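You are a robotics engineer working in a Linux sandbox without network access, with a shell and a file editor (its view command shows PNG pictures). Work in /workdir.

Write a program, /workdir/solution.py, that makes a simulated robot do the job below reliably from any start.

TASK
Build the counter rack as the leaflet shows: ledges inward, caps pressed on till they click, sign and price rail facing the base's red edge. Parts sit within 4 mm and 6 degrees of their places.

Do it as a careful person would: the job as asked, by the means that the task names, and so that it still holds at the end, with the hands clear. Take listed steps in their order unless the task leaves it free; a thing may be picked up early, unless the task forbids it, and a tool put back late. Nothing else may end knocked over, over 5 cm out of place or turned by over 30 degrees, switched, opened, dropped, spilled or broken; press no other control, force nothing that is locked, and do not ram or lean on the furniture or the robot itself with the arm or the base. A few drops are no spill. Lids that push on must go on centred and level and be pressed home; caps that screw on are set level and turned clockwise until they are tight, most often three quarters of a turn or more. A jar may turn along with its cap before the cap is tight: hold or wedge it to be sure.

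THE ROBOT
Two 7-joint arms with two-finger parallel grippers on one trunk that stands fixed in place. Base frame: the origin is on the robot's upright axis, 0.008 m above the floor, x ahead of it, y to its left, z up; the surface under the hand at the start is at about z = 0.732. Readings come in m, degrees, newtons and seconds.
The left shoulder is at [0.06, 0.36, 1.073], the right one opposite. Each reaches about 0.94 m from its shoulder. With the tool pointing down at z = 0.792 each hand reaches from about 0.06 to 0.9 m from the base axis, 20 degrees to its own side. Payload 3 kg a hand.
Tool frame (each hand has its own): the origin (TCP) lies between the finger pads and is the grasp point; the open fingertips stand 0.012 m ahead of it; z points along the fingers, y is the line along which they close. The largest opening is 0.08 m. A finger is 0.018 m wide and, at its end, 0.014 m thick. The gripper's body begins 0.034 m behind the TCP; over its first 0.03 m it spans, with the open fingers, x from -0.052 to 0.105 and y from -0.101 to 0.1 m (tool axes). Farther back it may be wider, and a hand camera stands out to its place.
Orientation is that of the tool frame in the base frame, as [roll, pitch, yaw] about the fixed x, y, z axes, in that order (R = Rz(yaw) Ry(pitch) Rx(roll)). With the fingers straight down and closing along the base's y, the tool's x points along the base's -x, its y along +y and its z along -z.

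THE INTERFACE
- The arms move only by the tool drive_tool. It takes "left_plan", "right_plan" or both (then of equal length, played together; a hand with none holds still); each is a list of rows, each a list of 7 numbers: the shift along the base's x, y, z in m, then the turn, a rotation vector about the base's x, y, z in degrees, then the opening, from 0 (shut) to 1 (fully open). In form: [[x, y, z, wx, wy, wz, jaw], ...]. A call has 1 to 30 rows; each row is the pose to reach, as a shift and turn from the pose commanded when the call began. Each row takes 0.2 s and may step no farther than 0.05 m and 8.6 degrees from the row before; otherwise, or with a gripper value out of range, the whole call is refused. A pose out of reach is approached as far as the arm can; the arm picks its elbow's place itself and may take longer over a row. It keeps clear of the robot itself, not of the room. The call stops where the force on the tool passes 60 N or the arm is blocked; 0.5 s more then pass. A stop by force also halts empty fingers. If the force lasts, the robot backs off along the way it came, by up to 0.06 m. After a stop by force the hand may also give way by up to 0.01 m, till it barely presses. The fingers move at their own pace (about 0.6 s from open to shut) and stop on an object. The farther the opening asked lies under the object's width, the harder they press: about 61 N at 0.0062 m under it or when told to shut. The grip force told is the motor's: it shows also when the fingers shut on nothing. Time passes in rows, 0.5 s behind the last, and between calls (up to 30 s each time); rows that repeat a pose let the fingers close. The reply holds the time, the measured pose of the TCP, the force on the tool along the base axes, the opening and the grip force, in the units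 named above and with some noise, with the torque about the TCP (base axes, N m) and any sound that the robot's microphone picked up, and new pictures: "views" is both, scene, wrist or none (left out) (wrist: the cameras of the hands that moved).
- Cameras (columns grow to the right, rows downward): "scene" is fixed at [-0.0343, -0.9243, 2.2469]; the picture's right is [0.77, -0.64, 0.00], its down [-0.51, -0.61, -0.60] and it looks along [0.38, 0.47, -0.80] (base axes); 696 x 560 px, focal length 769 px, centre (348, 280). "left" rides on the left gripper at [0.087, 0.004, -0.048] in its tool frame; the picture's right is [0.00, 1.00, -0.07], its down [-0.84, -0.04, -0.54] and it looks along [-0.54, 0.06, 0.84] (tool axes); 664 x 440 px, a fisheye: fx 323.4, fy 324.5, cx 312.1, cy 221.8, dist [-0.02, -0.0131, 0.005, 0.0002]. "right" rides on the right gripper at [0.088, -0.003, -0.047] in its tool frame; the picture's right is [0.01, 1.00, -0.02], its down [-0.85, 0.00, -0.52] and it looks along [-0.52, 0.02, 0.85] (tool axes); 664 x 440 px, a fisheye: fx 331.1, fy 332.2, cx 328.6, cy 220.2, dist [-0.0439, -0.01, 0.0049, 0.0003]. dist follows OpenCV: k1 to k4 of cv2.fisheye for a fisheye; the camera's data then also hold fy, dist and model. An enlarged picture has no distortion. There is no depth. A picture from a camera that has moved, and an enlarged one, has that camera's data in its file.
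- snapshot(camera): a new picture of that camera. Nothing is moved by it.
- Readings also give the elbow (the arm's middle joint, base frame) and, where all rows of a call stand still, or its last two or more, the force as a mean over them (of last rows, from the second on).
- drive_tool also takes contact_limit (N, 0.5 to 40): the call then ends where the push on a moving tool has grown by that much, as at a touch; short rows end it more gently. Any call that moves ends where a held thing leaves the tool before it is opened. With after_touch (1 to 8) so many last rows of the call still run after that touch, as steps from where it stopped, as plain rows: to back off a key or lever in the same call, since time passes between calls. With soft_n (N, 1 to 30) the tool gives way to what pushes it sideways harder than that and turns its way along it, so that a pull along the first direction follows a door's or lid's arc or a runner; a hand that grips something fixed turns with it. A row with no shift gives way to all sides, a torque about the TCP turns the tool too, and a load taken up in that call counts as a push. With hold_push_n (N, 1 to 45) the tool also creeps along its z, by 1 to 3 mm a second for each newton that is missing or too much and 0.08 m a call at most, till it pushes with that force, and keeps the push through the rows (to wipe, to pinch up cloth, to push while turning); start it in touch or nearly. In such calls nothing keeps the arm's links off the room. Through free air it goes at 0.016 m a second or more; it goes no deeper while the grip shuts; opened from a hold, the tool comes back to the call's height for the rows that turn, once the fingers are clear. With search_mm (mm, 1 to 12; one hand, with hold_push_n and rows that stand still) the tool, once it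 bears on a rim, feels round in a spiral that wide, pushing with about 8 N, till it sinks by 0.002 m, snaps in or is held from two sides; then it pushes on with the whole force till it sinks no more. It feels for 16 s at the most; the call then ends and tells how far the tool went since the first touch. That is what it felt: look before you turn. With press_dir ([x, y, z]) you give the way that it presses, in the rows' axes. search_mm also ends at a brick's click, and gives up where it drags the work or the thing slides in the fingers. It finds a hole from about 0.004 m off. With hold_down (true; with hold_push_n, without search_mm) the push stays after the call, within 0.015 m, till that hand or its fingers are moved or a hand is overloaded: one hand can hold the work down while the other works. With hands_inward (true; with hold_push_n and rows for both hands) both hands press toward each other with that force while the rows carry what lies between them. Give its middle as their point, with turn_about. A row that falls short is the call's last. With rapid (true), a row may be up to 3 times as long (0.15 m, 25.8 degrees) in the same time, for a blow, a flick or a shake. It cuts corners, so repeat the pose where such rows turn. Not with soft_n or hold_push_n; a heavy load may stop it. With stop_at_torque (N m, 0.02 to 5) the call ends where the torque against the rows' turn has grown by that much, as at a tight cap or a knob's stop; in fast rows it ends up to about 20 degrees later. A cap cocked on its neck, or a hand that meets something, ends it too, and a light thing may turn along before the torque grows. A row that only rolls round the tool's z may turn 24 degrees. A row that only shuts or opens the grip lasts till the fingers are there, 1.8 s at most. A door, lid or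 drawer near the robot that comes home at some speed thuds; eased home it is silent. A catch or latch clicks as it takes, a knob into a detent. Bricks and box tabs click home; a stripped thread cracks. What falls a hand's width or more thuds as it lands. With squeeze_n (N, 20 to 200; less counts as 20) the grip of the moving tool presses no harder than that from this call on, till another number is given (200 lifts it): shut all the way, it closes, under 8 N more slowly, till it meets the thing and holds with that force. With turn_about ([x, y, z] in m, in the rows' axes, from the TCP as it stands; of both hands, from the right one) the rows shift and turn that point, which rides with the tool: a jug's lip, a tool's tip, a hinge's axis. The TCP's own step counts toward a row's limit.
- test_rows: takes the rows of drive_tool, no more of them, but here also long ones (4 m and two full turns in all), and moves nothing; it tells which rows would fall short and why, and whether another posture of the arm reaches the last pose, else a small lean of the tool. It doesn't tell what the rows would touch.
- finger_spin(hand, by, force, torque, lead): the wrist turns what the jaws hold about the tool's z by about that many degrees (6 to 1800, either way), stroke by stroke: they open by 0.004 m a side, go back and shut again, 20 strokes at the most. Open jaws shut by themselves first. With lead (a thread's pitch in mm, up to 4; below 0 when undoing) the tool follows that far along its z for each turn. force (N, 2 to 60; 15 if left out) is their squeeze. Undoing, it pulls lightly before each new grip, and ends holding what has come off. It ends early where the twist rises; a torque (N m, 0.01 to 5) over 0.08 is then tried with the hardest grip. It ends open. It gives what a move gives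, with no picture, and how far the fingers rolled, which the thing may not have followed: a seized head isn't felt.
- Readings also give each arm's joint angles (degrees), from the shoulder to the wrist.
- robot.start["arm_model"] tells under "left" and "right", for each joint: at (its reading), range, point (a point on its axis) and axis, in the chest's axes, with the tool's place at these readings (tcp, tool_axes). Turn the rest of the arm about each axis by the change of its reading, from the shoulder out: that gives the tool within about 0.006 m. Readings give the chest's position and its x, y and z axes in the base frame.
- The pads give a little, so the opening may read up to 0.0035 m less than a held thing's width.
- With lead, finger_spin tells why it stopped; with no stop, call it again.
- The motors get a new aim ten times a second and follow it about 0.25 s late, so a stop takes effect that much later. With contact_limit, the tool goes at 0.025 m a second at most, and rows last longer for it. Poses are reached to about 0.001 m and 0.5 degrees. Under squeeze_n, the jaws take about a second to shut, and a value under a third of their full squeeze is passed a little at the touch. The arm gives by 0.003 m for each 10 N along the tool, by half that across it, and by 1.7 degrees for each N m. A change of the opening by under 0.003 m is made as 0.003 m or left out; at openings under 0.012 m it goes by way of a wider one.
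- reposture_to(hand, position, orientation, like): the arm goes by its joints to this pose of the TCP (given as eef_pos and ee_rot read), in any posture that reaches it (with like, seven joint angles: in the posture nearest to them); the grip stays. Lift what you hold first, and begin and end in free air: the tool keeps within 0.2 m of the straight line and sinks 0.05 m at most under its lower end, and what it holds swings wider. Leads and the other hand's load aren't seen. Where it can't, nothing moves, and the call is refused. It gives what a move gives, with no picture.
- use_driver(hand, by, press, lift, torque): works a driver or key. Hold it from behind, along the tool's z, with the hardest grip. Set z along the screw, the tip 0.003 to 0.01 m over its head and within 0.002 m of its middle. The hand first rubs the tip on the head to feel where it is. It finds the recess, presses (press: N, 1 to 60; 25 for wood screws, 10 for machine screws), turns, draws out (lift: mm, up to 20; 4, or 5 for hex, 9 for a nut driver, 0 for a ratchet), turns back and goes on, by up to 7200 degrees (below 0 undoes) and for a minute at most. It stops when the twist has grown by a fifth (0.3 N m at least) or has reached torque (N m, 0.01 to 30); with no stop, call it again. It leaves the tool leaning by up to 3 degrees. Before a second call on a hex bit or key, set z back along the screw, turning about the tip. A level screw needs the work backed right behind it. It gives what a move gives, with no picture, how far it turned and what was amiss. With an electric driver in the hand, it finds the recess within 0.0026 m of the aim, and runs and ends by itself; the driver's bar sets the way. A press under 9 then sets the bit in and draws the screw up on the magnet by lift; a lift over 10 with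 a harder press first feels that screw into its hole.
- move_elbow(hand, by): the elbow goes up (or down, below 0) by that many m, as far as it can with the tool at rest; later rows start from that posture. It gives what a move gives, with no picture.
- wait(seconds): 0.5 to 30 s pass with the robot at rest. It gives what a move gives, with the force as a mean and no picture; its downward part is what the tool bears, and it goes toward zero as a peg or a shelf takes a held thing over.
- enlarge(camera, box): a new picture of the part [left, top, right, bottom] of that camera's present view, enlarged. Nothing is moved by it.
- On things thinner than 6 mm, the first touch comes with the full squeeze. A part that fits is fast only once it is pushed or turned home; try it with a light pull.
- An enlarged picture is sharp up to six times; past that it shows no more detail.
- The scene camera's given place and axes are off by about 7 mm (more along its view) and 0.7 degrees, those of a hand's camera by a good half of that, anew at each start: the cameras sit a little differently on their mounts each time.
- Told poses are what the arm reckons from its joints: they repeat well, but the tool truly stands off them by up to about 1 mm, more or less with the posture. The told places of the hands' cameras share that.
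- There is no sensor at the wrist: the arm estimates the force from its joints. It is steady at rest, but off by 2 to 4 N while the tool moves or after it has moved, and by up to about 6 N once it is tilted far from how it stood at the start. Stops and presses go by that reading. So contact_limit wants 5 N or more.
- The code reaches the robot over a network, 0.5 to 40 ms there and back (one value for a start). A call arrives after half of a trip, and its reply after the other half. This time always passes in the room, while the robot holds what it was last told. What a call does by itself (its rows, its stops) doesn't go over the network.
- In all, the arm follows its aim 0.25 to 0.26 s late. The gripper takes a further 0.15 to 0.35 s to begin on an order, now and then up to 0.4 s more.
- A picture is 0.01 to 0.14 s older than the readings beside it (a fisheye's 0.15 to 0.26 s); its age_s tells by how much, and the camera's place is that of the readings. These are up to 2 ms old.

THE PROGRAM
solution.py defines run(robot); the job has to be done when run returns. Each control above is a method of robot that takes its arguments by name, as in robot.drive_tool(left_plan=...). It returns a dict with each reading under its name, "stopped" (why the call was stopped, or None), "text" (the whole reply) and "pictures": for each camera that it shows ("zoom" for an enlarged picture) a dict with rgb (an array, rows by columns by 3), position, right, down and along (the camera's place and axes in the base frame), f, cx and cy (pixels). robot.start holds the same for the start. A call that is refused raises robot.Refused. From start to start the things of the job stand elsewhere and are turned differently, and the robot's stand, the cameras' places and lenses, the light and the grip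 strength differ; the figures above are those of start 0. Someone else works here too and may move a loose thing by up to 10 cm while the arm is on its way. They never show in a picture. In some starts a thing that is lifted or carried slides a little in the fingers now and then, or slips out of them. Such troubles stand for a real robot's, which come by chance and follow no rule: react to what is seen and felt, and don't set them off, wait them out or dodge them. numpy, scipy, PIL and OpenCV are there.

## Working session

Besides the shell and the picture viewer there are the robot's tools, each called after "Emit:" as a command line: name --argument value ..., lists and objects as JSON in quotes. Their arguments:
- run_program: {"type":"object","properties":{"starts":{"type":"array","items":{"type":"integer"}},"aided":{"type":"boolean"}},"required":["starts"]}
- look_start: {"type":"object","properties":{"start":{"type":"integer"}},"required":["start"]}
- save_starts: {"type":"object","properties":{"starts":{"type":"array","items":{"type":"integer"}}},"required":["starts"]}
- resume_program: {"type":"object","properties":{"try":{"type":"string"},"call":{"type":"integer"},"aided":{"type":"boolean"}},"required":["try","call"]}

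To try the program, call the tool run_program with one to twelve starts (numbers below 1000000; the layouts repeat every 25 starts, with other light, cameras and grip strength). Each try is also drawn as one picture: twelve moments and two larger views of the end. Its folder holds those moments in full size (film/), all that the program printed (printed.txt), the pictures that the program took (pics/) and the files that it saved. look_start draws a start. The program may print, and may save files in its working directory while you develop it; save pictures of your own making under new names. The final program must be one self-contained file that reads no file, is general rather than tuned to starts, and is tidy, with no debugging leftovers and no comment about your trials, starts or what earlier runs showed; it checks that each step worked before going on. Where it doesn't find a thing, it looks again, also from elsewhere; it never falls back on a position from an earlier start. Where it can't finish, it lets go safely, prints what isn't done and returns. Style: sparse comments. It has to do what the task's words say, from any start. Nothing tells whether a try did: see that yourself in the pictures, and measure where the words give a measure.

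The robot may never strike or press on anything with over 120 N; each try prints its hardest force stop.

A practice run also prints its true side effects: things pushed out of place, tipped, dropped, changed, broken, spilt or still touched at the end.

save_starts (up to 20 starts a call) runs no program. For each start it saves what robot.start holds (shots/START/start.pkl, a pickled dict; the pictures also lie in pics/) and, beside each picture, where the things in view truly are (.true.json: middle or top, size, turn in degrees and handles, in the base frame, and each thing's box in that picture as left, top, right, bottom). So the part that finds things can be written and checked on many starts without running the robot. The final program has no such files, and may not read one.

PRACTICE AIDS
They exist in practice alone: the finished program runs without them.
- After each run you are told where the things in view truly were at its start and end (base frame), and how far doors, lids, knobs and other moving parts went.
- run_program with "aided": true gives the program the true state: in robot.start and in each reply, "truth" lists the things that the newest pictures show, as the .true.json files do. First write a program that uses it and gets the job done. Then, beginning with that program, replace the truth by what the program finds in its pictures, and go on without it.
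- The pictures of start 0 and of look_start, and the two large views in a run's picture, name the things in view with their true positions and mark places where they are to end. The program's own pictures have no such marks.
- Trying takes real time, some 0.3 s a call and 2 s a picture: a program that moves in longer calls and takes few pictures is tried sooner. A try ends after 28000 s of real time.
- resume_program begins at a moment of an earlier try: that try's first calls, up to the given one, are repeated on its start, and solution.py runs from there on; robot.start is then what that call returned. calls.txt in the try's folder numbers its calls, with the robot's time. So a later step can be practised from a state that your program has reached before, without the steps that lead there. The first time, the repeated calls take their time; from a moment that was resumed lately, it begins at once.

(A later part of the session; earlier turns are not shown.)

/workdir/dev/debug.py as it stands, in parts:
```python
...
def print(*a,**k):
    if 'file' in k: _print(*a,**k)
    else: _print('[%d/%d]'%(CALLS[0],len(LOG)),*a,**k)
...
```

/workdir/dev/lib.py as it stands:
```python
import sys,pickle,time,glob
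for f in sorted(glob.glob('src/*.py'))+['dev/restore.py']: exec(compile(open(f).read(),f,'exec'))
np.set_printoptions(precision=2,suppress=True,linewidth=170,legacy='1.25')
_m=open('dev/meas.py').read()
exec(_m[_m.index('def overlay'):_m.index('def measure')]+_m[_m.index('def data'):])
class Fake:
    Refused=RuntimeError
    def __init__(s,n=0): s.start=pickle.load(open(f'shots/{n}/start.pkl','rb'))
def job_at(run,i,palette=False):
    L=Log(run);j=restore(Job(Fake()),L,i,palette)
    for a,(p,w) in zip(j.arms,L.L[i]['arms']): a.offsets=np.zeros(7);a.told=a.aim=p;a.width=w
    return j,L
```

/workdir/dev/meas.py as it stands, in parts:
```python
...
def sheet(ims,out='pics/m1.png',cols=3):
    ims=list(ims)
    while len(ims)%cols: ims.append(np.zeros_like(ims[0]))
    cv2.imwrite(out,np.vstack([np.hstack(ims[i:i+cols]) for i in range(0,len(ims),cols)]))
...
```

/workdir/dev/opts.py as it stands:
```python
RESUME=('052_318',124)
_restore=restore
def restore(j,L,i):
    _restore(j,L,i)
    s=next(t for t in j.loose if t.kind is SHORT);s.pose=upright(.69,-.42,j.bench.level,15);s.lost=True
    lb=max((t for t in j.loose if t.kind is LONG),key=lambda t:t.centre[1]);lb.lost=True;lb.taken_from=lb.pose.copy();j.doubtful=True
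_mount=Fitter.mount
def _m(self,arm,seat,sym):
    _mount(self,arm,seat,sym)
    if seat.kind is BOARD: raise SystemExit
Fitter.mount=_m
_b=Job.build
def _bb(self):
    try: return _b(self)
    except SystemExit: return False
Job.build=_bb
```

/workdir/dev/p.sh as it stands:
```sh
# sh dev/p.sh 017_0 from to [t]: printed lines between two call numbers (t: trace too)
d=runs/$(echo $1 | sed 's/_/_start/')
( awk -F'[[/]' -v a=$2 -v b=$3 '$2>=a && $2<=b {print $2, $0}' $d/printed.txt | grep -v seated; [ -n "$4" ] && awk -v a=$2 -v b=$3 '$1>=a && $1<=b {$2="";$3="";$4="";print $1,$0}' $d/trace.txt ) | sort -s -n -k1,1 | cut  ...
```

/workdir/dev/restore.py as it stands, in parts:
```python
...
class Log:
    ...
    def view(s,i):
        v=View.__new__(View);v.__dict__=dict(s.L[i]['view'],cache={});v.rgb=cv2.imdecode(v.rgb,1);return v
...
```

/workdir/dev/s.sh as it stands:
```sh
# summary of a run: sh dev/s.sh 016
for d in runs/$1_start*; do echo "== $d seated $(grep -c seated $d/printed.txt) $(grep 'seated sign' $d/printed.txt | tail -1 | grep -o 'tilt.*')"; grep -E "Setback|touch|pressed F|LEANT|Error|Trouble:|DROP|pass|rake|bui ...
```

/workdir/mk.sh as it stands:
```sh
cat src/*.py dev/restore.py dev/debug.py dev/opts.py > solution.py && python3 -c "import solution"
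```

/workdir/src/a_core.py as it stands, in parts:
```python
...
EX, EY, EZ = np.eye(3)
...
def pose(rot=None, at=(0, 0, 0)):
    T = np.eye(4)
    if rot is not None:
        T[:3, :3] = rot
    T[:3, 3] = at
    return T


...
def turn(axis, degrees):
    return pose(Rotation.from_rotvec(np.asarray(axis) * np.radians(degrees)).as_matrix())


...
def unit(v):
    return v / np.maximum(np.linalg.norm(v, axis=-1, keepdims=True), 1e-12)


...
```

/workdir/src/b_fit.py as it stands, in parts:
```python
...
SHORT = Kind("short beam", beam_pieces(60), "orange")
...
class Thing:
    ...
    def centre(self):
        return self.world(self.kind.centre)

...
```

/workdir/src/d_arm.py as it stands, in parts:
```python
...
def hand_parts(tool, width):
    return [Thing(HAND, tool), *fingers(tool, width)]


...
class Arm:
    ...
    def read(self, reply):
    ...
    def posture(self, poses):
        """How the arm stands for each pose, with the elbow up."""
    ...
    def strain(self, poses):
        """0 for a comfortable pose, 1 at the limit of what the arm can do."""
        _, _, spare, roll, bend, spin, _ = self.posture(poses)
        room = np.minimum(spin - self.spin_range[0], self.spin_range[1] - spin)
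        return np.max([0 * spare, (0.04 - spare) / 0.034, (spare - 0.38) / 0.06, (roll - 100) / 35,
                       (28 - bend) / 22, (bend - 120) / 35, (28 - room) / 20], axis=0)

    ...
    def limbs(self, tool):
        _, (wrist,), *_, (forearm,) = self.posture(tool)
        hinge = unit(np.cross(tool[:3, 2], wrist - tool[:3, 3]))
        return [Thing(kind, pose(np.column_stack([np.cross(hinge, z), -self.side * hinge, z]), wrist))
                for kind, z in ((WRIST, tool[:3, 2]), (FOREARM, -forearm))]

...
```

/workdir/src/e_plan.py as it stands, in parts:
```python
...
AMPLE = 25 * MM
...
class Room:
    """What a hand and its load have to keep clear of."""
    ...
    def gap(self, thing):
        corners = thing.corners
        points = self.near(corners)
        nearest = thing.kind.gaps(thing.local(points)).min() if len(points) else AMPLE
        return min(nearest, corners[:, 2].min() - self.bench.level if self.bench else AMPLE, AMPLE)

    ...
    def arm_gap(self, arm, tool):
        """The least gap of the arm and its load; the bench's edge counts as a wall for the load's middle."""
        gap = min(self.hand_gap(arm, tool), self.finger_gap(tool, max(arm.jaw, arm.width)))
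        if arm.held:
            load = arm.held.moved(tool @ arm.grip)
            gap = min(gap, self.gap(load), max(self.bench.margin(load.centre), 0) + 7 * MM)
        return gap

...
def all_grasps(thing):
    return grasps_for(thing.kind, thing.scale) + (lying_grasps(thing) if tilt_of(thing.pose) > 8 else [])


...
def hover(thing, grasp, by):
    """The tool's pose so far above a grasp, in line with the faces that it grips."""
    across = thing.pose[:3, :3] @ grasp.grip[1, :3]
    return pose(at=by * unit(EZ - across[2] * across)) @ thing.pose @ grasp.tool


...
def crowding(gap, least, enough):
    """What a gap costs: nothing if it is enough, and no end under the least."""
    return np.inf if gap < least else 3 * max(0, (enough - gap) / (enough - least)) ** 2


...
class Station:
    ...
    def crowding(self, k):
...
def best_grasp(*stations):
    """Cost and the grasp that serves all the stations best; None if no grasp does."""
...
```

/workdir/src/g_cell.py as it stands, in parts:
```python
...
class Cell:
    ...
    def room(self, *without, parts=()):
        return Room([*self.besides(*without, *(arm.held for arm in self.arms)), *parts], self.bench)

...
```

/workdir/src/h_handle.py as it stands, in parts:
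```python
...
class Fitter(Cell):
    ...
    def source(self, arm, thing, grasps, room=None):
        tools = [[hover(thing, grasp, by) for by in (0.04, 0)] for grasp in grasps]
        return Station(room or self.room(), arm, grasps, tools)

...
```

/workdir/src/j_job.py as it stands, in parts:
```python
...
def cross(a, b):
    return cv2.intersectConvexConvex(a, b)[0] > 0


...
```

Emit:
resume_program --try "044_start318" --call 647

```text
start 318: the program ran to its end; ended at 1471 s after 290 calls; force stops 0; side effects: none; picture: runs/053_start318/film.png
truly, at the start (base frame, m): shelf board middle [0.625, 0.489, 0.752], turned 10.0 degrees; yellow header sign middle [0.863, 0.348, 0.785], turned -89.0 degrees; green price rail middle [0.815, 0.347, 0.765], turned -89.0 degrees; shelf board middle [0.641, 0.259, 0.752], turned 8.0 degrees; counter rack base middle [0.751, 0.04, 0.756], turned -74.0 degrees; long beam middle [0.597, -0.023, 0.747], turned -107.0 degrees; long beam middle [0.551, 0.019, 0.747], turned -90.0 degrees; short beam middle [0.83, -0.111, 0.747], turned 5.0 degrees; short beam middle [0.812, -0.179, 0.747], turned 7.0 degrees; short beam middle [0.816, -0.21, 0.747], turned 10.0 degrees; long beam middle [0.645, -0.276, 0.747], turned -99.0 degrees; long beam middle [0.57, -0.283, 0.747], turned -93.0 degrees; short beam middle [0.774, -0.254, 0.747], turned 8.0 degrees; rack post middle [0.86, -0.297, 0.831], turned 91.0 degrees; rack post middle [0.808, -0.297, 0.831], turned 1.0 degrees; rack post middle [0.871, -0.355, 0.831], turned -1.0 degrees
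truly, at the end (base frame, m): shelf board middle [0.655, -0.02, 0.9], turned 106.0 degrees; yellow header sign middle [0.863, 0.348, 0.785], turned -89.0 degrees; green price rail middle [0.815, 0.347, 0.765], turned -89.0 degrees; shelf board middle [0.654, -0.02, 0.813], turned 106.0 degrees; counter rack base middle [0.655, -0.02, 0.756], turned -74.0 degrees; long beam middle [0.596, -0.037, 0.892], turned -74.0 degrees; long beam middle [0.715, -0.003, 0.805], turned 106.0 degrees; short beam middle [0.684, -0.122, 0.805], turned 16.0 degrees; short beam middle [0.684, -0.122, 0.892], turned 16.0 degrees; short beam middle [0.625, 0.081, 0.892], turned -164.0 degrees; long beam middle [0.596, -0.038, 0.805], turned -74.0 degrees; long beam middle [0.714, -0.002, 0.892], turned 106.0 degrees; short beam middle [0.626, 0.082, 0.805], turned -164.0 degrees; rack post middle [0.686, 0.1, 0.831], turned -164.0 degrees; rack post middle [0.624, -0.14, 0.831], turned 16.0 degrees; rack post middle [0.565, 0.065, 0.831], turned -74.0 degrees
                                                                                                                                                                                                                                                                                                                                                                                                                                                                                                                                                                                                                                                                                                                                                                                                                                                                                                                                                                                                                                                                                                                                                                                                                                                                                                                                                                                            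                                                                                                                                                                                                                                                                                                                                                                                                                                                                                                                                                                                                                                                                                                                                                                                                                                                                                                                                                                                                                                                                                                                                                                              
real 530 cpu 104 mem 264
```

```bash
cd /workdir && : > dev/opts.py; grep "take\|set down\|mount\|pass\|hunt\|Setback\|rake" runs/053_start318/printed.txt | cut -c1-130; echo; W=150 sh dev/p.sh 052_315 805 835;  W=150 sh dev/p.sh 052_315 920 950; W=150 sh dev/p.sh 052_1006 135 165;  W=150 sh dev/p.sh 052_1278 830 860
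```

```text
[22/4]    hunt long beam 0.98 0.39 [ 0.57 -0.28  0.74] 0 low -1.1
[33/7]    hunt long beam 0.90 0.57 [ 0.57 -0.28  0.75] 0 low -0.0
[45/11]    hunt short beam 0.94 0.18 [ 0.68 -0.41  0.74] 92 low 0.2
[56/14]    hunt short beam 0.86 0.31 [ 0.68 -0.41  0.74] 90 low 0.2
[69/18]    hunt cap 0.98 0.09 [ 0.62 -0.5   0.74] 1 low -0.8
[79/21]    hunt cap 0.98 0.31 [ 0.62 -0.5   0.74] 1 low -0.1
[97/25] take long beam right [ 0.66 -0.4   0.75] 0 [46.4   0.   20.53] [ 0.  0. -1.]
[106/26] set down long beam [ 0.7  -0.27] 0
[116/28] take short beam right [ 0.68 -0.41  0.74] 90 [27.5  18.55  1.33] [ 0. -1.  0.]
[125/30] pass [0.56 0.24 1.07] [-0.46  0.63 -0.62] [-0.18 -0.76 -0.63] [-36.98   0.    20.43]
[146/32] mount upper right beam left
[171/38] take long beam right [ 0.57 -0.28  0.75] 0 [21.99  0.   20.43] [ 0.17 -0.   -0.98]
[185/39] mount upper rear beam right
[212/45] take long beam right [ 0.7  -0.27  0.75] 0 [46.4   0.   20.53] [ 0.  0. -1.]
[221/46] mount upper front beam right
[240/52] take board left [0.63 0.49 0.74] 0 [ 0.    0.   28.27] [ 0.  0. -1.]
[253/53] mount upper board left

[809/170]    costs [[99]]
[809/170] rake price rail [-34.52  11.64   0.  ] [0.9  0.23 0.79] [ 0.47 -0.16 -0.87] [-0.82  0.28 -0.5 ] 1.0
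[818/171]    confirm price rail 0.93 [-0.3  -0.15] 0.09
[824/172]    jogged 0.61 0.74 [-9.06 16.12]
[824/172]    confirm price rail 0.61 [ 1.73 -0.15] 1.68
[824/172] Setback: a price rail is not where it was
[923/197]    costs [[2.5]]
[923/197] take price rail left [0.86 0.24 0.77] 0 [-14.37  -2.41  33.11] [ 0.   -0.14 -0.99]
[929/198]    jogged 0.58 0.76 [  4.74 -19.74]
[929/198]    confirm price rail 0.58 [-2.73 -1.21] 0.34
[929/198] Setback: a price rail is not where it was
[943/202]    hunt price rail 0.96 0.43 [0.88 0.23 0.77] 1 low 18.7
[137/31]    confirm long beam 0.89 [0.14 0.31] 0.07
[137/31] base [0.75 0.03] [array([0.65, 0.  ]), array([0.65, 0.  ])] 0.0
[137/31] take short beam right [ 0.86 -0.22  0.75] 0 [-13.03   0.97  27.52] [ 0.17 -0.14 -0.98]
[144/32]    jogged 0.23 0.4 [-16.22   2.42]
[144/32]    confirm short beam 0.23 [1.06 0.5 ] 0.13
[144/32] Setback: a short beam is not where it was
[160/36]    hunt short beam 0.95 0.14 [ 0.81 -0.26  0.75] 1 low -0.7
[831/173]    costs [[0.7]]
[831/173] take cap right [ 0.71 -0.17  0.75] 0 [-1.81  0.   17.56] [ 0.26  0.   -0.97]
[836/174]    jogged 0.5 0.63 [ 3.69 19.72]
[836/174]    confirm cap 0.5 [-0.93 -0.19] 0.31
[836/174] Setback: a cap is not where it was
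[854/178]    hunt cap 0.98 0.15 [ 0.77 -0.13  0.75] 4 low -1.4
```

```bash
cd /workdir && sh mk.sh
```

```text
(no output)
```

Emit:
run_program --starts '[319,320,321,322,323,324,325]'

```text
start 319: the program ran to its end; ended at 1674 s after 1120 calls; force stops 0; side effects: none; picture: runs/054_start319/film.png
truly, at the start (base frame, m): shelf board middle [0.674, 0.439, 0.762], turned 0.0 degrees; yellow header sign middle [0.946, 0.336, 0.793], turned 104.0 degrees; green price rail middle [0.901, 0.325, 0.774], turned 104.0 degrees; shelf board middle [0.713, 0.269, 0.762], turned -6.0 degrees; counter rack base middle [0.792, 0.013, 0.765], turned -91.0 degrees; long beam middle [0.638, 0.031, 0.757], turned -104.0 degrees; long beam middle [0.592, 0.05, 0.757], turned -103.0 degrees; short beam middle [0.813, -0.179, 0.757], turned -3.0 degrees; short beam middle [0.778, -0.226, 0.757], turned 3.0 degrees; short beam middle [0.775, -0.265, 0.757], turned 2.0 degrees; long beam middle [0.635, -0.304, 0.757], turned -82.0 degrees; long beam middle [0.588, -0.282, 0.757], turned -90.0 degrees; short beam middle [0.864, -0.328, 0.757], turned 23.0 degrees; rack post middle [0.814, -0.391, 0.838], turned 95.0 degrees; rack post middle [0.764, -0.396, 0.838], turned 2.0 degrees; rack post middle [0.828, -0.446, 0.838], turned 10.0 degrees
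truly, at the end (base frame, m): shelf board middle [0.634, 0.02, 0.821], turned -91.0 degrees; yellow header sign middle [0.698, 0.018, 0.929], turned -91.0 degrees; green price rail middle [0.57, 0.021, 0.91], turned -91.0 degrees; shelf board middle [0.635, 0.02, 0.905], turned -91.0 degrees; counter rack base middle [0.634, 0.02, 0.765], turned -91.0 degrees; long beam middle [0.694, 0.019, 0.897], turned 89.0 degrees; long beam middle [0.574, 0.021, 0.897], turned -91.0 degrees; short beam middle [0.636, 0.122, 0.897], turned 179.0 degrees; short beam middle [0.637, 0.122, 0.813], turned 179.0 degrees; short beam middle [0.632, -0.083, 0.813], turned -1.0 degrees; long beam middle [0.574, 0.02, 0.813], turned -91.0 degrees; long beam middle [0.695, 0.019, 0.813], turned 89.0 degrees; short beam middle [0.632, -0.083, 0.897], turned -1.0 degrees; rack post middle [0.694, -0.084, 0.838], turned 89.0 degrees; rack post middle [0.572, -0.083, 0.838], turned -1.0 degrees; rack post middle [0.575, 0.124, 0.838], turned -91.0 degrees
                                                                                                                                                                                                                                                                                                                                                                                                                                                                                                                                                                                                                                                                                                                                                                                                                                                                                                                                                                                                                                                                                                                                                                                                                                                                                                                                                                                                      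                                                                                                                                                                                                                                                                                                                                                                                                                                                                                                                                                                                                                                                                                                                                                                                                                                                                                                                                                                                                                                                                                                                                                                   
real 1824 cpu 198 mem 473

start 320: the program ran to its end; ended at 1554 s after 1053 calls; force stops 0; side effects: none; picture: runs/054_start320/film.png
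truly, at the start (base frame, m): shelf board middle [0.667, 0.487, 0.756], turned 11.0 degrees; yellow header sign middle [0.882, 0.346, 0.787], turned 80.0 degrees; green price rail middle [0.836, 0.354, 0.769], turned 80.0 degrees; shelf board middle [0.639, 0.324, 0.756], turned -6.0 degrees; counter rack base middle [0.768, 0.052, 0.759], turned -91.0 degrees; long beam middle [0.631, 0.041, 0.751], turned -89.0 degrees; long beam middle [0.583, -0.02, 0.751], turned -95.0 degrees; short beam middle [0.799, -0.122, 0.751], turned 12.0 degrees; short beam middle [0.803, -0.16, 0.751], turned 3.0 degrees; short beam middle [0.897, -0.201, 0.751], turned -8.0 degrees; long beam middle [0.689, -0.25, 0.751], turned -82.0 degrees; long beam middle [0.603, -0.258, 0.751], turned -83.0 degrees; short beam middle [0.89, -0.278, 0.751], turned -10.0 degrees; rack post middle [0.844, -0.325, 0.832], turned 85.0 degrees; rack post middle [0.793, -0.321, 0.832], turned -5.0 degrees; rack post middle [0.849, -0.382, 0.832], turned -5.0 degrees
truly, at the end (base frame, m): shelf board middle [0.649, -0.01, 0.815], turned 88.0 degrees; yellow header sign middle [0.716, -0.012, 0.922], turned -91.0 degrees; green price rail middle [0.584, -0.009, 0.904], turned -91.0 degrees; shelf board middle [0.649, -0.011, 0.899], turned -91.0 degrees; counter rack base middle [0.648, -0.01, 0.759], turned -91.0 degrees; long beam middle [0.589, -0.008, 0.807], turned -91.0 degrees; long beam middle [0.71, -0.012, 0.891], turned 89.0 degrees; short beam middle [0.646, -0.113, 0.807], turned -1.0 degrees; short beam middle [0.652, 0.092, 0.891], turned 179.0 degrees; short beam middle [0.652, 0.092, 0.807], turned 179.0 degrees; long beam middle [0.589, -0.009, 0.891], turned -91.0 degrees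; long beam middle [0.709, -0.012, 0.807], turned 89.0 degrees; short beam middle [0.647, -0.112, 0.891], turned -1.0 degrees; rack post middle [0.712, 0.091, 0.832], turned 179.0 degrees; rack post middle [0.707, -0.115, 0.832], turned 89.0 degrees; rack post middle [0.591, 0.094, 0.832], turned -91.0 degrees
                                                                                                                                                                                                                                                                                                                                                                                                                                                                                                                                                                                                                                                                                                                                                                                                                                                                                                                                                                                                                                                                                                                                                                                                                                                                                                                                                                                                                                                                                                                                                                                                                                                                                                                                                                                                                                                                                                                                                                                                                                                                                                                                                                        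                                                                                                                                                                                                                                                                                                                                                                                                 
real 1689 cpu 140 mem 490

start 321: the program ran to its end; ended at 1338 s after 980 calls; force stops 0; side effects: none; picture: runs/054_start321/film.png
truly, at the start (base frame, m): shelf board middle [0.664, 0.471, 0.756], turned 12.0 degrees; yellow header sign middle [0.859, 0.295, 0.789], turned -78.0 degrees; green price rail middle [0.812, 0.285, 0.769], turned -78.0 degrees; shelf board middle [0.656, 0.258, 0.756], turned -11.0 degrees; counter rack base middle [0.739, 0.017, 0.76], turned -88.0 degrees; long beam middle [0.609, 0.032, 0.751], turned -97.0 degrees; long beam middle [0.558, -0.008, 0.751], turned -91.0 degrees; short beam middle [0.794, -0.148, 0.751], turned 0.0 degrees; short beam middle [0.757, -0.205, 0.751], turned 8.0 degrees; short beam middle [0.824, -0.25, 0.751], turned -6.0 degrees; long beam middle [0.636, -0.334, 0.751], turned -76.0 degrees; long beam middle [0.561, -0.267, 0.751], turned -78.0 degrees; short beam middle [0.819, -0.303, 0.751], turned -10.0 degrees; rack post middle [0.873, -0.358, 0.834], turned 100.0 degrees; rack post middle [0.822, -0.367, 0.834], turned 10.0 degrees; rack post middle [0.893, -0.413, 0.834], turned 10.0 degrees
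truly, at the end (base frame, m): shelf board middle [0.629, 0.011, 0.817], turned 92.0 degrees; yellow header sign middle [0.695, 0.012, 0.927], turned -89.0 degrees; green price rail middle [0.563, 0.009, 0.908], turned -89.0 degrees; shelf board middle [0.63, 0.011, 0.903], turned -89.0 degrees; counter rack base middle [0.629, 0.011, 0.76], turned -89.0 degrees; long beam middle [0.691, 0.012, 0.895], turned 91.0 degrees; long beam middle [0.568, 0.009, 0.895], turned -89.0 degrees; short beam middle [0.627, 0.116, 0.809], turned -179.0 degrees; short beam middle [0.632, -0.094, 0.809], turned 1.0 degrees; short beam middle [0.632, -0.094, 0.895], turned 1.0 degrees; long beam middle [0.568, 0.01, 0.809], turned -89.0 degrees; long beam middle [0.691, 0.012, 0.809], turned 91.0 degrees; short beam middle [0.628, 0.116, 0.895], turned -179.0 degrees; rack post middle [0.69, 0.118, 0.834], turned -179.0 degrees; rack post middle [0.569, -0.096, 0.834], turned 1.0 degrees; rack post middle [0.695, -0.094, 0.834], turned 91.0 degrees
                                                                                                                                                                                                                                                                                                                                                                                                                                                                                                                                                                                                                                                                                                                                                                                                                                                                                                                                                                                                                                                                                                                                                                                                                                                                                                                                                                                                     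                                                                                                                                                                                                                                                                                                                                                                                                                                                                                                                                                                                                                                                                                                                                                                                                                                                                                                                                                                                                                                                                                                                                                                    
real 1504 cpu 118 mem 421

start 322: the program ran to its end; ended at 792 s after 416 calls; force stops 0; side effects: none; picture: runs/054_start322/film.png
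truly, at the start (base frame, m): shelf board middle [0.593, 0.474, 0.749], turned 6.0 degrees; yellow header sign middle [0.823, 0.414, 0.781], turned 113.0 degrees; green price rail middle [0.778, 0.395, 0.762], turned 113.0 degrees; shelf board middle [0.644, 0.326, 0.749], turned -1.0 degrees; counter rack base middle [0.742, 0.093, 0.752], turned -79.0 degrees; long beam middle [0.589, 0.096, 0.743], turned -87.0 degrees; long beam middle [0.552, 0.057, 0.743], turned -87.0 degrees; short beam middle [0.831, -0.06, 0.743], turned 5.0 degrees; short beam middle [0.828, -0.121, 0.743], turned 3.0 degrees; short beam middle [0.857, -0.155, 0.743], turned 5.0 degrees; long beam middle [0.671, -0.254, 0.743], turned -77.0 degrees; long beam middle [0.613, -0.255, 0.743], turned -77.0 degrees; short beam middle [0.852, -0.207, 0.743], turned -7.0 degrees; rack post middle [0.904, -0.265, 0.827], turned 89.0 degrees; rack post middle [0.851, -0.264, 0.827], turned -1.0 degrees; rack post middle [0.913, -0.323, 0.827], turned -1.0 degrees
truly, at the end (base frame, m): shelf board middle [0.593, 0.474, 0.749], turned 6.0 degrees; yellow header sign middle [0.823, 0.414, 0.781], turned 113.0 degrees; green price rail middle [0.778, 0.395, 0.762], turned 113.0 degrees; shelf board middle [0.644, 0.326, 0.749], turned -1.0 degrees; counter rack base middle [0.742, 0.093, 0.752], turned -79.0 degrees; long beam middle [0.695, -0.389, 0.743], turned 0.0 degrees; long beam middle [0.748, -0.268, 0.743], turned -105.0 degrees; short beam middle [0.749, -0.472, 0.743], turned 180.0 degrees; short beam middle [0.75, -0.429, 0.743], turned 0.0 degrees; short beam middle [0.919, -0.161, 0.743], turned 5.0 degrees; long beam middle [0.671, -0.254, 0.743], turned -77.0 degrees; long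 beam middle [0.613, -0.255, 0.743], turned -77.0 degrees; short beam middle [0.852, -0.207, 0.743], turned -7.0 degrees; rack post middle [0.904, -0.265, 0.827], turned 89.0 degrees; rack post middle [0.851, -0.264, 0.827], turned -1.0 degrees; rack post middle [0.913, -0.323, 0.827], turned -1.0 degrees
                                                                                                                                                                                                                                                                                                                                                                                                                                                                                                                                                                                                                                                                                                                                                                                                                                                                                                                                                                                                                                                                                                                                                                                                                                                                                                                                                                                                                                                                                                                                                                                                                                                                                                                                                                                                                                                                                                                                                                                                                                                                                                                                                                             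                                                                                                                                                                                                                                                                                                                                                                                             
real 883 cpu 176 mem 457

start 323: the program ran to its end; ended at 1687 s after 1150 calls; force stops 0; side effects: none; picture: runs/054_start323/film.png
truly, at the start (base frame, m): shelf board middle [0.613, 0.495, 0.759], turned -17.0 degrees; yellow header sign middle [0.865, 0.324, 0.791], turned -88.0 degrees; green price rail middle [0.817, 0.322, 0.772], turned -88.0 degrees; shelf board middle [0.637, 0.321, 0.759], turned -5.0 degrees; counter rack base middle [0.782, 0.051, 0.763], turned -84.0 degrees; long beam middle [0.63, 0.006, 0.754], turned -77.0 degrees; long beam middle [0.573, 0.03, 0.754], turned -92.0 degrees; short beam middle [0.861, -0.113, 0.754], turned 5.0 degrees; short beam middle [0.812, -0.159, 0.754], turned 14.0 degrees; short beam middle [0.821, -0.195, 0.754], turned 13.0 degrees; long beam middle [0.637, -0.227, 0.754], turned -85.0 degrees; long beam middle [0.583, -0.222, 0.754], turned -83.0 degrees; short beam middle [0.832, -0.266, 0.754], turned 4.0 degrees; rack post middle [0.871, -0.312, 0.837], turned 94.0 degrees; rack post middle [0.82, -0.32, 0.837], turned 9.0 degrees; rack post middle [0.889, -0.368, 0.837], turned 9.0 degrees
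truly, at the end (base frame, m): shelf board middle [0.634, 0.031, 0.905], turned -84.0 degrees; yellow header sign middle [0.698, 0.037, 0.929], turned -84.0 degrees; green price rail middle [0.57, 0.023, 0.91], turned -84.0 degrees; shelf board middle [0.635, 0.03, 0.819], turned -84.0 degrees; counter rack base middle [0.634, 0.03, 0.763], turned -84.0 degrees; long beam middle [0.696, 0.036, 0.811], turned 96.0 degrees; long beam middle [0.574, 0.023, 0.897], turned -84.0 degrees; short beam middle [0.624, 0.134, 0.811], turned -174.0 degrees; short beam middle [0.646, -0.074, 0.811], turned 6.0 degrees; short beam middle [0.623, 0.133, 0.897], turned -174.0 degrees; long beam middle [0.574, 0.023, 0.811], turned -84.0 degrees; long beam middle [0.695, 0.037, 0.897], turned 96.0 degrees; short beam middle [0.646, -0.073, 0.897], turned 7.0 degrees; rack post middle [0.685, 0.141, 0.837], turned -174.0 degrees; rack post middle [0.562, 0.127, 0.837], turned -84.0 degrees; rack post middle [0.708, -0.067, 0.837], turned 96.0 degrees
                                                                                                                                                                                                                                                                                                                                                                                                                                                                                                                                                                                                                                                                                                                                                                                                                                                                                                                                                                                                                                                                                                                                                                                                                                                                                                                                                                                                   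                                                                                                                                                                                                                                                                                                                                                                                                                                                                                                                                                                                                                                                                                                                                                                                                                                                                                                                                                                                                                                                                                                                                                                      
real 1784 cpu 186 mem 463

start 324: the program ran to its end; ended at 1485 s after 1014 calls; force stops 0; side effects: none; picture: runs/054_start324/film.png
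truly, at the start (base frame, m): shelf board middle [0.657, 0.379, 0.759], turned -1.0 degrees; yellow header sign middle [0.962, 0.292, 0.792], turned -84.0 degrees; green price rail middle [0.914, 0.287, 0.772], turned 96.0 degrees; shelf board middle [0.697, 0.206, 0.759], turned 7.0 degrees; counter rack base middle [0.753, -0.019, 0.763], turned -79.0 degrees; long beam middle [0.609, -0.065, 0.754], turned -79.0 degrees; long beam middle [0.557, 0.035, 0.754], turned -88.0 degrees; short beam middle [0.8, -0.193, 0.754], turned -4.0 degrees; short beam middle [0.799, -0.236, 0.754], turned -5.0 degrees; short beam middle [0.808, -0.278, 0.754], turned -12.0 degrees; long beam middle [0.609, -0.306, 0.754], turned -89.0 degrees; long beam middle [0.563, -0.296, 0.754], turned -90.0 degrees; short beam middle [0.767, -0.32, 0.754], turned -10.0 degrees; rack post middle [0.884, -0.398, 0.837], turned 75.0 degrees; rack post middle [0.834, -0.385, 0.837], turned -15.0 degrees; rack post middle [0.879, -0.457, 0.837], turned -15.0 degrees
truly, at the end (base frame, m): shelf board middle [0.654, -0.022, 0.82], turned -79.0 degrees; yellow header sign middle [0.719, -0.01, 0.93], turned -79.0 degrees; green price rail middle [0.59, -0.034, 0.911], turned -79.0 degrees; shelf board middle [0.655, -0.022, 0.906], turned 101.0 degrees; counter rack base middle [0.655, -0.022, 0.763], turned -79.0 degrees; long beam middle [0.716, -0.011, 0.812], turned 101.0 degrees; long beam middle [0.715, -0.01, 0.898], turned 101.0 degrees; short beam middle [0.636, 0.081, 0.898], turned -169.0 degrees; short beam middle [0.674, -0.125, 0.898], turned 11.0 degrees; short beam middle [0.635, 0.081, 0.812], turned -169.0 degrees; long beam middle [0.595, -0.033, 0.898], turned -79.0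 degrees; long beam middle [0.595, -0.033, 0.812], turned -79.0 degrees; short beam middle [0.675, -0.125, 0.812], turned 11.0 degrees; rack post middle [0.696, 0.094, 0.837], turned -169.0 degrees; rack post middle [0.574, 0.07, 0.837], turned -79.0 degrees; rack post middle [0.736, -0.114, 0.837], turned 101.0 degrees
                                                                                                                                                                                                                                                                                                                                                                                                                                                                                                                                                                                                                                                                                                                                                                                                                                                                                                                                                                                                                                                                                                                                                                                                                                                                                                                                                                                                                                                                                                                                                                                                                                                                                                                                                                                                                                                                                                                                                                                                                                                                                                                                                              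                                                                                                                                                                                                                                                                                                                                                                                                           
real 1599 cpu 137 mem 437

start 325: the program ran to its end; ended at 1485 s after 1030 calls; force stops 0; side effects: none; picture: runs/054_start325/film.png
truly, at the start (base frame, m): shelf board middle [0.717, 0.346, 0.75], turned -7.0 degrees; yellow header sign middle [0.902, 0.23, 0.784], turned -94.0 degrees; green price rail middle [0.852, 0.233, 0.764], turned -94.0 degrees; shelf board middle [0.695, 0.176, 0.75], turned -7.0 degrees; counter rack base middle [0.756, -0.057, 0.753], turned -96.0 degrees; long beam middle [0.618, -0.079, 0.744], turned -103.0 degrees; long beam middle [0.547, -0.064, 0.744], turned -100.0 degrees; short beam middle [0.756, -0.251, 0.744], turned -1.0 degrees; short beam middle [0.753, -0.306, 0.744], turned -9.0 degrees; short beam middle [0.741, -0.345, 0.744], turned -2.0 degrees; long beam middle [0.58, -0.376, 0.744], turned -114.0 degrees; long beam middle [0.532, -0.3, 0.744], turned -100.0 degrees; short beam middle [0.735, -0.407, 0.744], turned -35.0 degrees; rack post middle [0.755, -0.493, 0.831], turned 83.0 degrees; rack post middle [0.701, -0.486, 0.831], turned -7.0 degrees; rack post middle [0.757, -0.554, 0.831], turned -7.0 degrees
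truly, at the end (base frame, m): shelf board middle [0.67, -0.041, 0.813], turned -95.0 degrees; yellow header sign middle [0.738, -0.048, 0.928], turned -95.0 degrees; green price rail middle [0.602, -0.035, 0.908], turned -95.0 degrees; shelf board middle [0.67, -0.041, 0.903], turned 85.0 degrees; counter rack base middle [0.67, -0.041, 0.753], turned -95.0 degrees; long beam middle [0.735, -0.047, 0.804], turned 85.0 degrees; long beam middle [0.735, -0.047, 0.895], turned 85.0 degrees; short beam middle [0.661, -0.15, 0.895], turned -5.0 degrees; short beam middle [0.681, 0.068, 0.895], turned 175.0 degrees; short beam middle [0.661, -0.15, 0.804], turned -5.0 degrees; long beam middle [0.607, -0.035, 0.895], turned -95.0 degrees; long beam middle [0.607, -0.035, 0.804], turned -95.0 degrees; short beam middle [0.681, 0.068, 0.804], turned 175.0 degrees; rack post middle [0.746, 0.063, 0.831], turned 175.0 degrees; rack post middle [0.596, -0.145, 0.831], turned -5.0 degrees; rack post middle [0.726, -0.157, 0.831], turned 85.0 degrees
                                                                                                                                                                                                                                                                                                                                                                                                                                                                                                                                                                                                                                                                                                                                                                                                                                                                                                                                                                                                                                                                                                                                                                                                                                                                                                                                                                                             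                                                                                                                                                                                                                                                                                                                                                                                                                                                                                                                                                                                                                                                                                                                                                                                                                                                                                                                                                                                                                                                                                                                                                                            
real 1682 cpu 171 mem 414
```

```bash
cd /workdir && sh dev/s.sh 054
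```

```text
== runs/054_start319 seated 55 tilt 3.8
[577/124] Setback: a long beam slipped out of the fingers
[640/137] pass [ 0.64 -0.24  0.95] [-0.21  0.8  -0.57] [-0.02 -0.59 -0.81] [56.35  0.   20
[914/187] rake price rail [-34.73  -8.58   0.  ] [0.92 0.33 0.79] [ 0.49  0.12 -0.87] [-0.
[931/189] Setback: a price rail is not where it was
[1010/208] Setback: a price rail is not where it was
[1051/219] rake price rail [-14.58  -5.04  -0.  ] [0.9  0.32 0.79] [ 0.47  0.16 -0.87] [0.
[1120/232] The rack is built.
== runs/054_start320 seated 52 tilt 0.5
[907/186] Setback: the sign may not sit right
[1053/210] The rack is built.
== runs/054_start321 seated 36 tilt 3.8
[980/199] The rack is built.
== runs/054_start322 seated 0 
[137/29] Setback: the fingers missed a short beam
[230/44] Setback: the right arm has no clear way
[245/46] Setback: the right arm has no clear way
[257/48] Setback: the right arm has no clear way
[269/50] Setback: the right arm has no clear way
[282/52] Setback: the right arm has no clear way
[294/54] Setback: the right arm has no clear way
[306/56] Setback: the right arm has no clear way
[318/58] Setback: the right arm has no clear way
[331/60] Setback: the right arm has no clear way
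[343/62] Setback: the right arm has no clear way
[355/64] Setback: the right arm has no clear way
[367/66] Setback: the right arm has no clear way
[379/68] Setback: the right arm has no clear way
[391/70] Setback: the right arm has no clear way
[404/72] Setback: the right arm has no clear way
[416/74] Setback: the right arm has no clear way
[416/74] Not done: post 1, post 2, post 3, post 4, lower right beam, lower left beam, lowe
== runs/054_start323 seated 58 tilt 3.8
[245/46] Setback: a post slipped out of the fingers
[677/142] Setback: a short beam stands otherwise than it seemed
[1054/215] Setback: a price rail slipped out of the fingers
[1150/237] The rack is built.
== runs/054_start324 seated 46 tilt 3.9
[808/170] rake price rail [-36.71  -3.75   0.  ] [0.93 0.29 0.79] [ 0.5   0.05 -0.87] [-0.
[881/184] rake price rail [-12.01  -2.    -0.  ] [0.91 0.27 0.79] [ 0.49  0.08 -0.87] [-0.
[911/189] rake price rail [-24.22  -4.02   0.  ] [0.92 0.29 0.79] [ 0.49  0.08 -0.87] [0.8
[1014/206] The rack is built.
== runs/054_start325 seated 39 tilt 3.5
[814/170] rake price rail [-40.08   2.63  -0.  ] [0.86 0.23 0.78] [ 0.34 -0.02 -0.94] [ 0.
[829/172] Setback: a price rail is not where it was
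[921/191] Setback: the fingers missed a price rail
[1030/213] The rack is built.
```

```bash
cd /workdir; ls -la runs/054_start322 | head; W=170 sh dev/p.sh 054_322 78 260 | grep -v "confirm"; W=170 sh dev/p.sh 054_322 222 247 t
```

```text
total 16288
drwxr-xr-x   4 agent agent     4096 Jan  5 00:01 .
drwxr-xr-x 167 agent agent     4096 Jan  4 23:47 ..
-rw-r--r--   1 agent agent     8706 Jan  1  1970 calls.txt
drwxr-xr-x   2 agent agent     4096 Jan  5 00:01 film
-rw-r--r--   1 agent agent  1632236 Jan  1  1970 film.png
-rw-r--r--   1 agent agent 14822893 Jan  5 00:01 log.pkl
drwxr-xr-x   2 agent agent     4096 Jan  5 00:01 pics
-rw-r--r--   1 agent agent    12130 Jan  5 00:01 printed.txt
-rw-r--r--   1 agent agent   145139 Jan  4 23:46 solution.py
[81/22] base [0.74 0.09] [array([0.64, 0.09]), array([0.64, 0.01])] 0.0
[81/22] take long beam right [0.55 0.06 0.74] 0 [23.3   0.   20.59] [ 0.  0. -1.]
[91/23]    width 4.3 4.9
[92/23] set down long beam [ 0.74 -0.27] 0
[98/24]    grip 0.95 [0.95] [-0.25  0.26  0.1 ] [-0.28 -0.09 -0.04]
[104/25] base [0.74 0.09] [array([0.64, 0.09]), array([0.64, 0.01])] 0.0
[104/25] take long beam right [0.58 0.1  0.74] 0 [23.3   0.   20.59] [ 0.  0. -1.]
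[112/26]    width 4.3 4.9
[113/26] set down long beam [ 0.69 -0.39] 0
[119/27]    grip 0.93 [0.93] [-0.21  0.09 -0.16] [-0.18 -0.11 -0.05]
[125/28] base [0.74 0.09] [array([0.64, 0.09]), array([0.64, 0.01])] 0.0
[125/28] take short beam right [ 0.86 -0.16  0.74] 0 [-49.38   0.    20.35] [ 0.26  0.   -0.97]
[135/29]    width 0.0 4.9
[137/29] Setback: the fingers missed a short beam
[154/33]    hunt short beam 0.65 -0.14 [ 0.92 -0.17  0.74] 172 low -2.9
[164/36]    hunt short beam 0.85 0.55 [ 0.92 -0.17  0.74] 1 low -0.7
[177/38]    rack 0.93 [0.15 0.05] 0.02
[177/38] base [0.74 0.09] [array([0.64, 0.09]), array([0.64, 0.01])] 0.0
[177/38] take short beam right [ 0.83 -0.12  0.74] 0 [-1.81  0.   20.35] [ 0.26 -0.   -0.97]
[192/39]    width 4.3 4.9
[193/39] set down short beam [ 0.75 -0.43] 0
[199/40]    grip 0.97 [0.97] [-0.06  0.13 -0.18] [-0.17 -0.11 -0.14]
[205/41] base [0.74 0.09] [array([0.64, 0.09]), array([0.64, 0.01])] 0.0
[205/41] take short beam right [ 0.83 -0.06  0.74] 0 [-2.39  0.   20.17] [ 0.34 -0.   -0.94]
[214/42]    width 4.3 4.9
[215/42] set down short beam [ 0.75 -0.47] 0
[224/43]    grip 0.95 [0.95] [ 0.32  0.09 -0.01] [ 0.11 -0.05 -0.28]
[230/44] base [0.74 0.09] [array([0.64, 0.01]), array([0.64, 0.01])] 0.0
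[230/44] take short beam right [ 0.92 -0.17  0.74] 1 [-49.79   2.85  25.92] [ 0.46 -0.41 -0.79]
[230/44] Setback: the right arm has no clear way
[241/46]    rack 0.94 [ 0.12 -0.12] 0.0
[241/46] base [0.74 0.09] [array([0.64, 0.01]), array([0.64, 0.01])] 0.0
[241/46] take short beam right [ 0.92 -0.17  0.74] 1 [-49.79   2.85  25.92] [ 0.46 -0.41 -0.79]
[245/46] Setback: the right arm has no clear way
[253/48]    rack 0.92 [-0.2  -0.14] 0.0
[253/48] base [0.74 0.09] [array([0.64, 0.01]), array([0.64, 0.01])] 0.0
[253/48] take short beam right [ 0.92 -0.17  0.74] 1 [-49.79   2.85  25.92] [ 0.46 -0.41 -0.79]
[257/48] Setback: the right arm has no clear way
222    right [0.7514, -0.4661, 0.7923] [0.9, -1.8, -3.4] 0.0043 right hand out of reach, approached as far as the arm can: row 1
223    right [0.7514, -0.4659, 0.7922] [0.9, -1.7, -3.3] 0.0043
[224/43]    grip 0.95 [0.95] [ 0.32  0.09 -0.01] [ 0.11 -0.05 -0.28]
225    right [0.7518, -0.4658, 0.7588] [0.9, 0.5, -1.3] 0.0043
226    right [0.7517, -0.4658, 0.752] [0.5, -1.0, -0.8] 0.0043
227    right [0.7516, -0.4658, 0.752] [0.4, -1.0, -0.8] 0.0132
228    right [0.7519, -0.4659, 0.7919] [-0.7, -2.0, -3.6] 0.0132
229    right [0.7519, -0.466, 0.7916] [-0.7, -2.0, -3.5] 0.0132
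[230/44]    confirm short beam 0.93 [-0.48 -0.4 ] 0.04
[230/44] base [0.74 0.09] [array([0.64, 0.01]), array([0.64, 0.01])] 0.0
[230/44] take short beam right [ 0.92 -0.17  0.74] 1 [-49.79   2.85  25.92] [ 0.46 -0.41 -0.79]
[230/44] Setback: the right arm has no clear way
231    right [0.5655, -0.5073, 0.946] [0.7, -1.0, -3.6] 0.0132
232    right [0.3795, -0.5499, 1.0993] [0.1, -1.3, -2.4] 0.0132
233    right [0.3793, -0.5497, 1.0995] [0.3, -1.5, -1.6] 0.0132 right hand out of reach, approached as far as the arm can: row 1
234    left [0.4841, 0.4162, 1.0535] [-0.4, 0.9, -0.3] 0.0799
235    left [0.5889, 0.2829, 1.0058] [-1.0, 0.9, 0.0] 0.0799
236    left [0.6926, 0.1501, 0.959] [-0.3, 1.0, 1.0] 0.0799
237    left [0.6926, 0.1502, 0.9591] [-0.2, 1.1, 0.8] 0.0799
239    left [0.7229, 0.0829, 0.9716] [0.1, -0.1, -0.3] 0.0799
240    left [0.7229, 0.0828, 0.9716] [-0.1, -0.4, -0.8] 0.0799
[241/46]    rack 0.94 [ 0.12 -0.12] 0.0
[241/46] base [0.74 0.09] [array([0.64, 0.01]), array([0.64, 0.01])] 0.0
[241/46] take short beam right [ 0.92 -0.17  0.74] 1 [-49.79   2.85  25.92] [ 0.46 -0.41 -0.79]
242    left [0.6086, 0.2385, 1.0149] [-0.4, -0.2, -1.2] 0.0799
243    left [0.494, 0.3938, 1.0568] [-0.4, -0.3, 0.0] 0.0799
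244    left [0.3796, 0.5498, 1.1006] [0.3, -0.5, -0.1] 0.0799
[245/46] Setback: the right arm has no clear way
245    left [0.38, 0.5495, 1.1003] [-1.0, 0.7, -0.2] 0.0799 left hand out of reach, approached as far as the arm can: row 1
246    left [0.4843, 0.4161, 1.0525] [-0.4, 0.2, -1.3] 0.0799
247    left [0.5894, 0.2827, 1.0061] [-1.1, 0.0, -0.1] 0.0799
```

```bash
cd /workdir && export OMP_NUM_THREADS=1; W=170 sh dev/p.sh 054_322 128 137 t; cat > dev/t.py <<'E'
exec(open('dev/lib.py').read())
j,L=job_at('054_322',45);j.sited=False
s=max((t for t in j.loose if t.kind is SHORT),key=lambda t:t.centre[0]);arm=j.arms[1];arm.jaw=arm.width
G=all_grasps(s);src=j.source(arm,s,G);room=j.room()
ok=[(round(G[k].cost+src.effort[k]+src.crowding(k),1),k) for k in range(len(G)) if src.effort[k]<np.inf and src.crowding(k)<np.inf];print(len(G),np.isfinite(src.effort).sum(),sorted(ok))
c,g=best_grasp(src);goal=hover(s,g,.04)
print(goal,arm.strain(goal),arm.posture(goal),room.arm_gap(arm,goal)*1e3,arm.jaw)
for t in j.things: 
    x=Room([t]).arm_gap(arm,goal)
    if x<AMPLE: print(t.kind.name,t.centre,x*1e3,[round(Room([t]).gap(p)*1e3,1) for p in hand_parts(goal,arm.jaw)+arm.limbs(goal)])
for up in (0,.04,.08,.12,.17):
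    inward=unit((arm.shoulder-goal[:3,3])*(1,1,0))
    print(up,[(round(arm.strain(T)[0],2),round(room.arm_gap(arm,T)*1e3)) for aside,lean in ((0, 0), (0.05 * inward, 0), (0.14 * inward, 0), (0.07 * EX, 0), (0, 25)) for T in [pose(turn(np.cross(EZ, inward), lean)[:3, :3] @ goal[:3, :3], goal[:3, 3] + up * EZ + aside)]])
sheet([cv2.resize(L.view(i).rgb[...,::-1],(500,500)) for i in (29,31)],cols=2)
E
python3 dev/t.py
```

```text
128    right [0.6723, -0.2003, 0.8326] [-0.1, -0.7, -2.0] 0.0132 right hand out of reach, approached as far as the arm can: row 1
129    right [0.8084, -0.1647, 0.7921] [-2.1, -0.3, -2.0] 0.0132
130    right [0.8082, -0.1648, 0.7922] [-2.3, -0.4, -1.9] 0.0132 right hand out of reach, approached as far as the arm can: row 1
131    right [0.8082, -0.1648, 0.7922] [-2.3, -0.3, -1.9] 0.0132
[132/29]    confirm short beam 0.98 [0.51 0.12] 0.04
133    right [0.8083, -0.1651, 0.7766] [-2.4, -0.8, -1.9] 0.0182
134    right [0.8084, -0.1658, 0.752] [-0.9, -1.8, -1.3] 0.0182
[135/29]    width 0.0 4.9
135    right [0.8079, -0.1644, 0.7523] [-0.8, -1.6, -2.0] 0.0
136    right [0.8079, -0.1644, 0.7523] [-0.8, -1.6, -2.0] 0.0129
[137/29] Setback: the fingers missed a short beam
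137    right [0.8083, -0.1649, 0.7926] [0.0, -2.5, -3.7] 0.0129
3356 282 [(9.4, 2613), (9.6, 2670), (9.6, 2697), (12.0, 2754)]
[[ 0.86 -0.12  0.49  0.87]
 [ 0.09 -0.92 -0.37 -0.17]
 [ 0.5   0.37 -0.79  0.8 ]
 [ 0.    0.    0.    1.  ]] [0.41] Posture(elbow=array([[ 0.37, -0.27,  1.12]]), wrist=array([[ 0.71, -0.16,  0.96]]), spare_reach=array([0.03]), roll=array([49.51]), bend=array([41.31]), spin=array([-127.39]), forearm=array([[ 0.78,  0.24, -0.58]])) 6.232291 0.0132
post [ 0.85 -0.27  0.83] 6.232291 [6.2, 25.0, 25.0, 25.0, 25.0]
short beam [ 0.92 -0.17  0.74] 19.335403 [25.0, 25.0, 19.3, 25.0, 25.0]
0 [(0.41, 6), (0.0, 22), (0.04, 25), (2.2, 8), (0.0, 6)]
0.04 [(0.22, 9), (0.0, 22), (0.0, 25), (2.02, 5), (0.0, 6)]
0.08 [(0.09, 25), (0.0, 25), (0.0, 25), (1.9, 23), (0.0, 19)]
0.12 [(0.03, 25), (0.0, 25), (0.0, 25), (1.84, 25), (0.0, 25)]
0.17 [(0.03, 25), (0.0, 25), (0.0, 25), (1.86, 25), (0.0, 25)]
```

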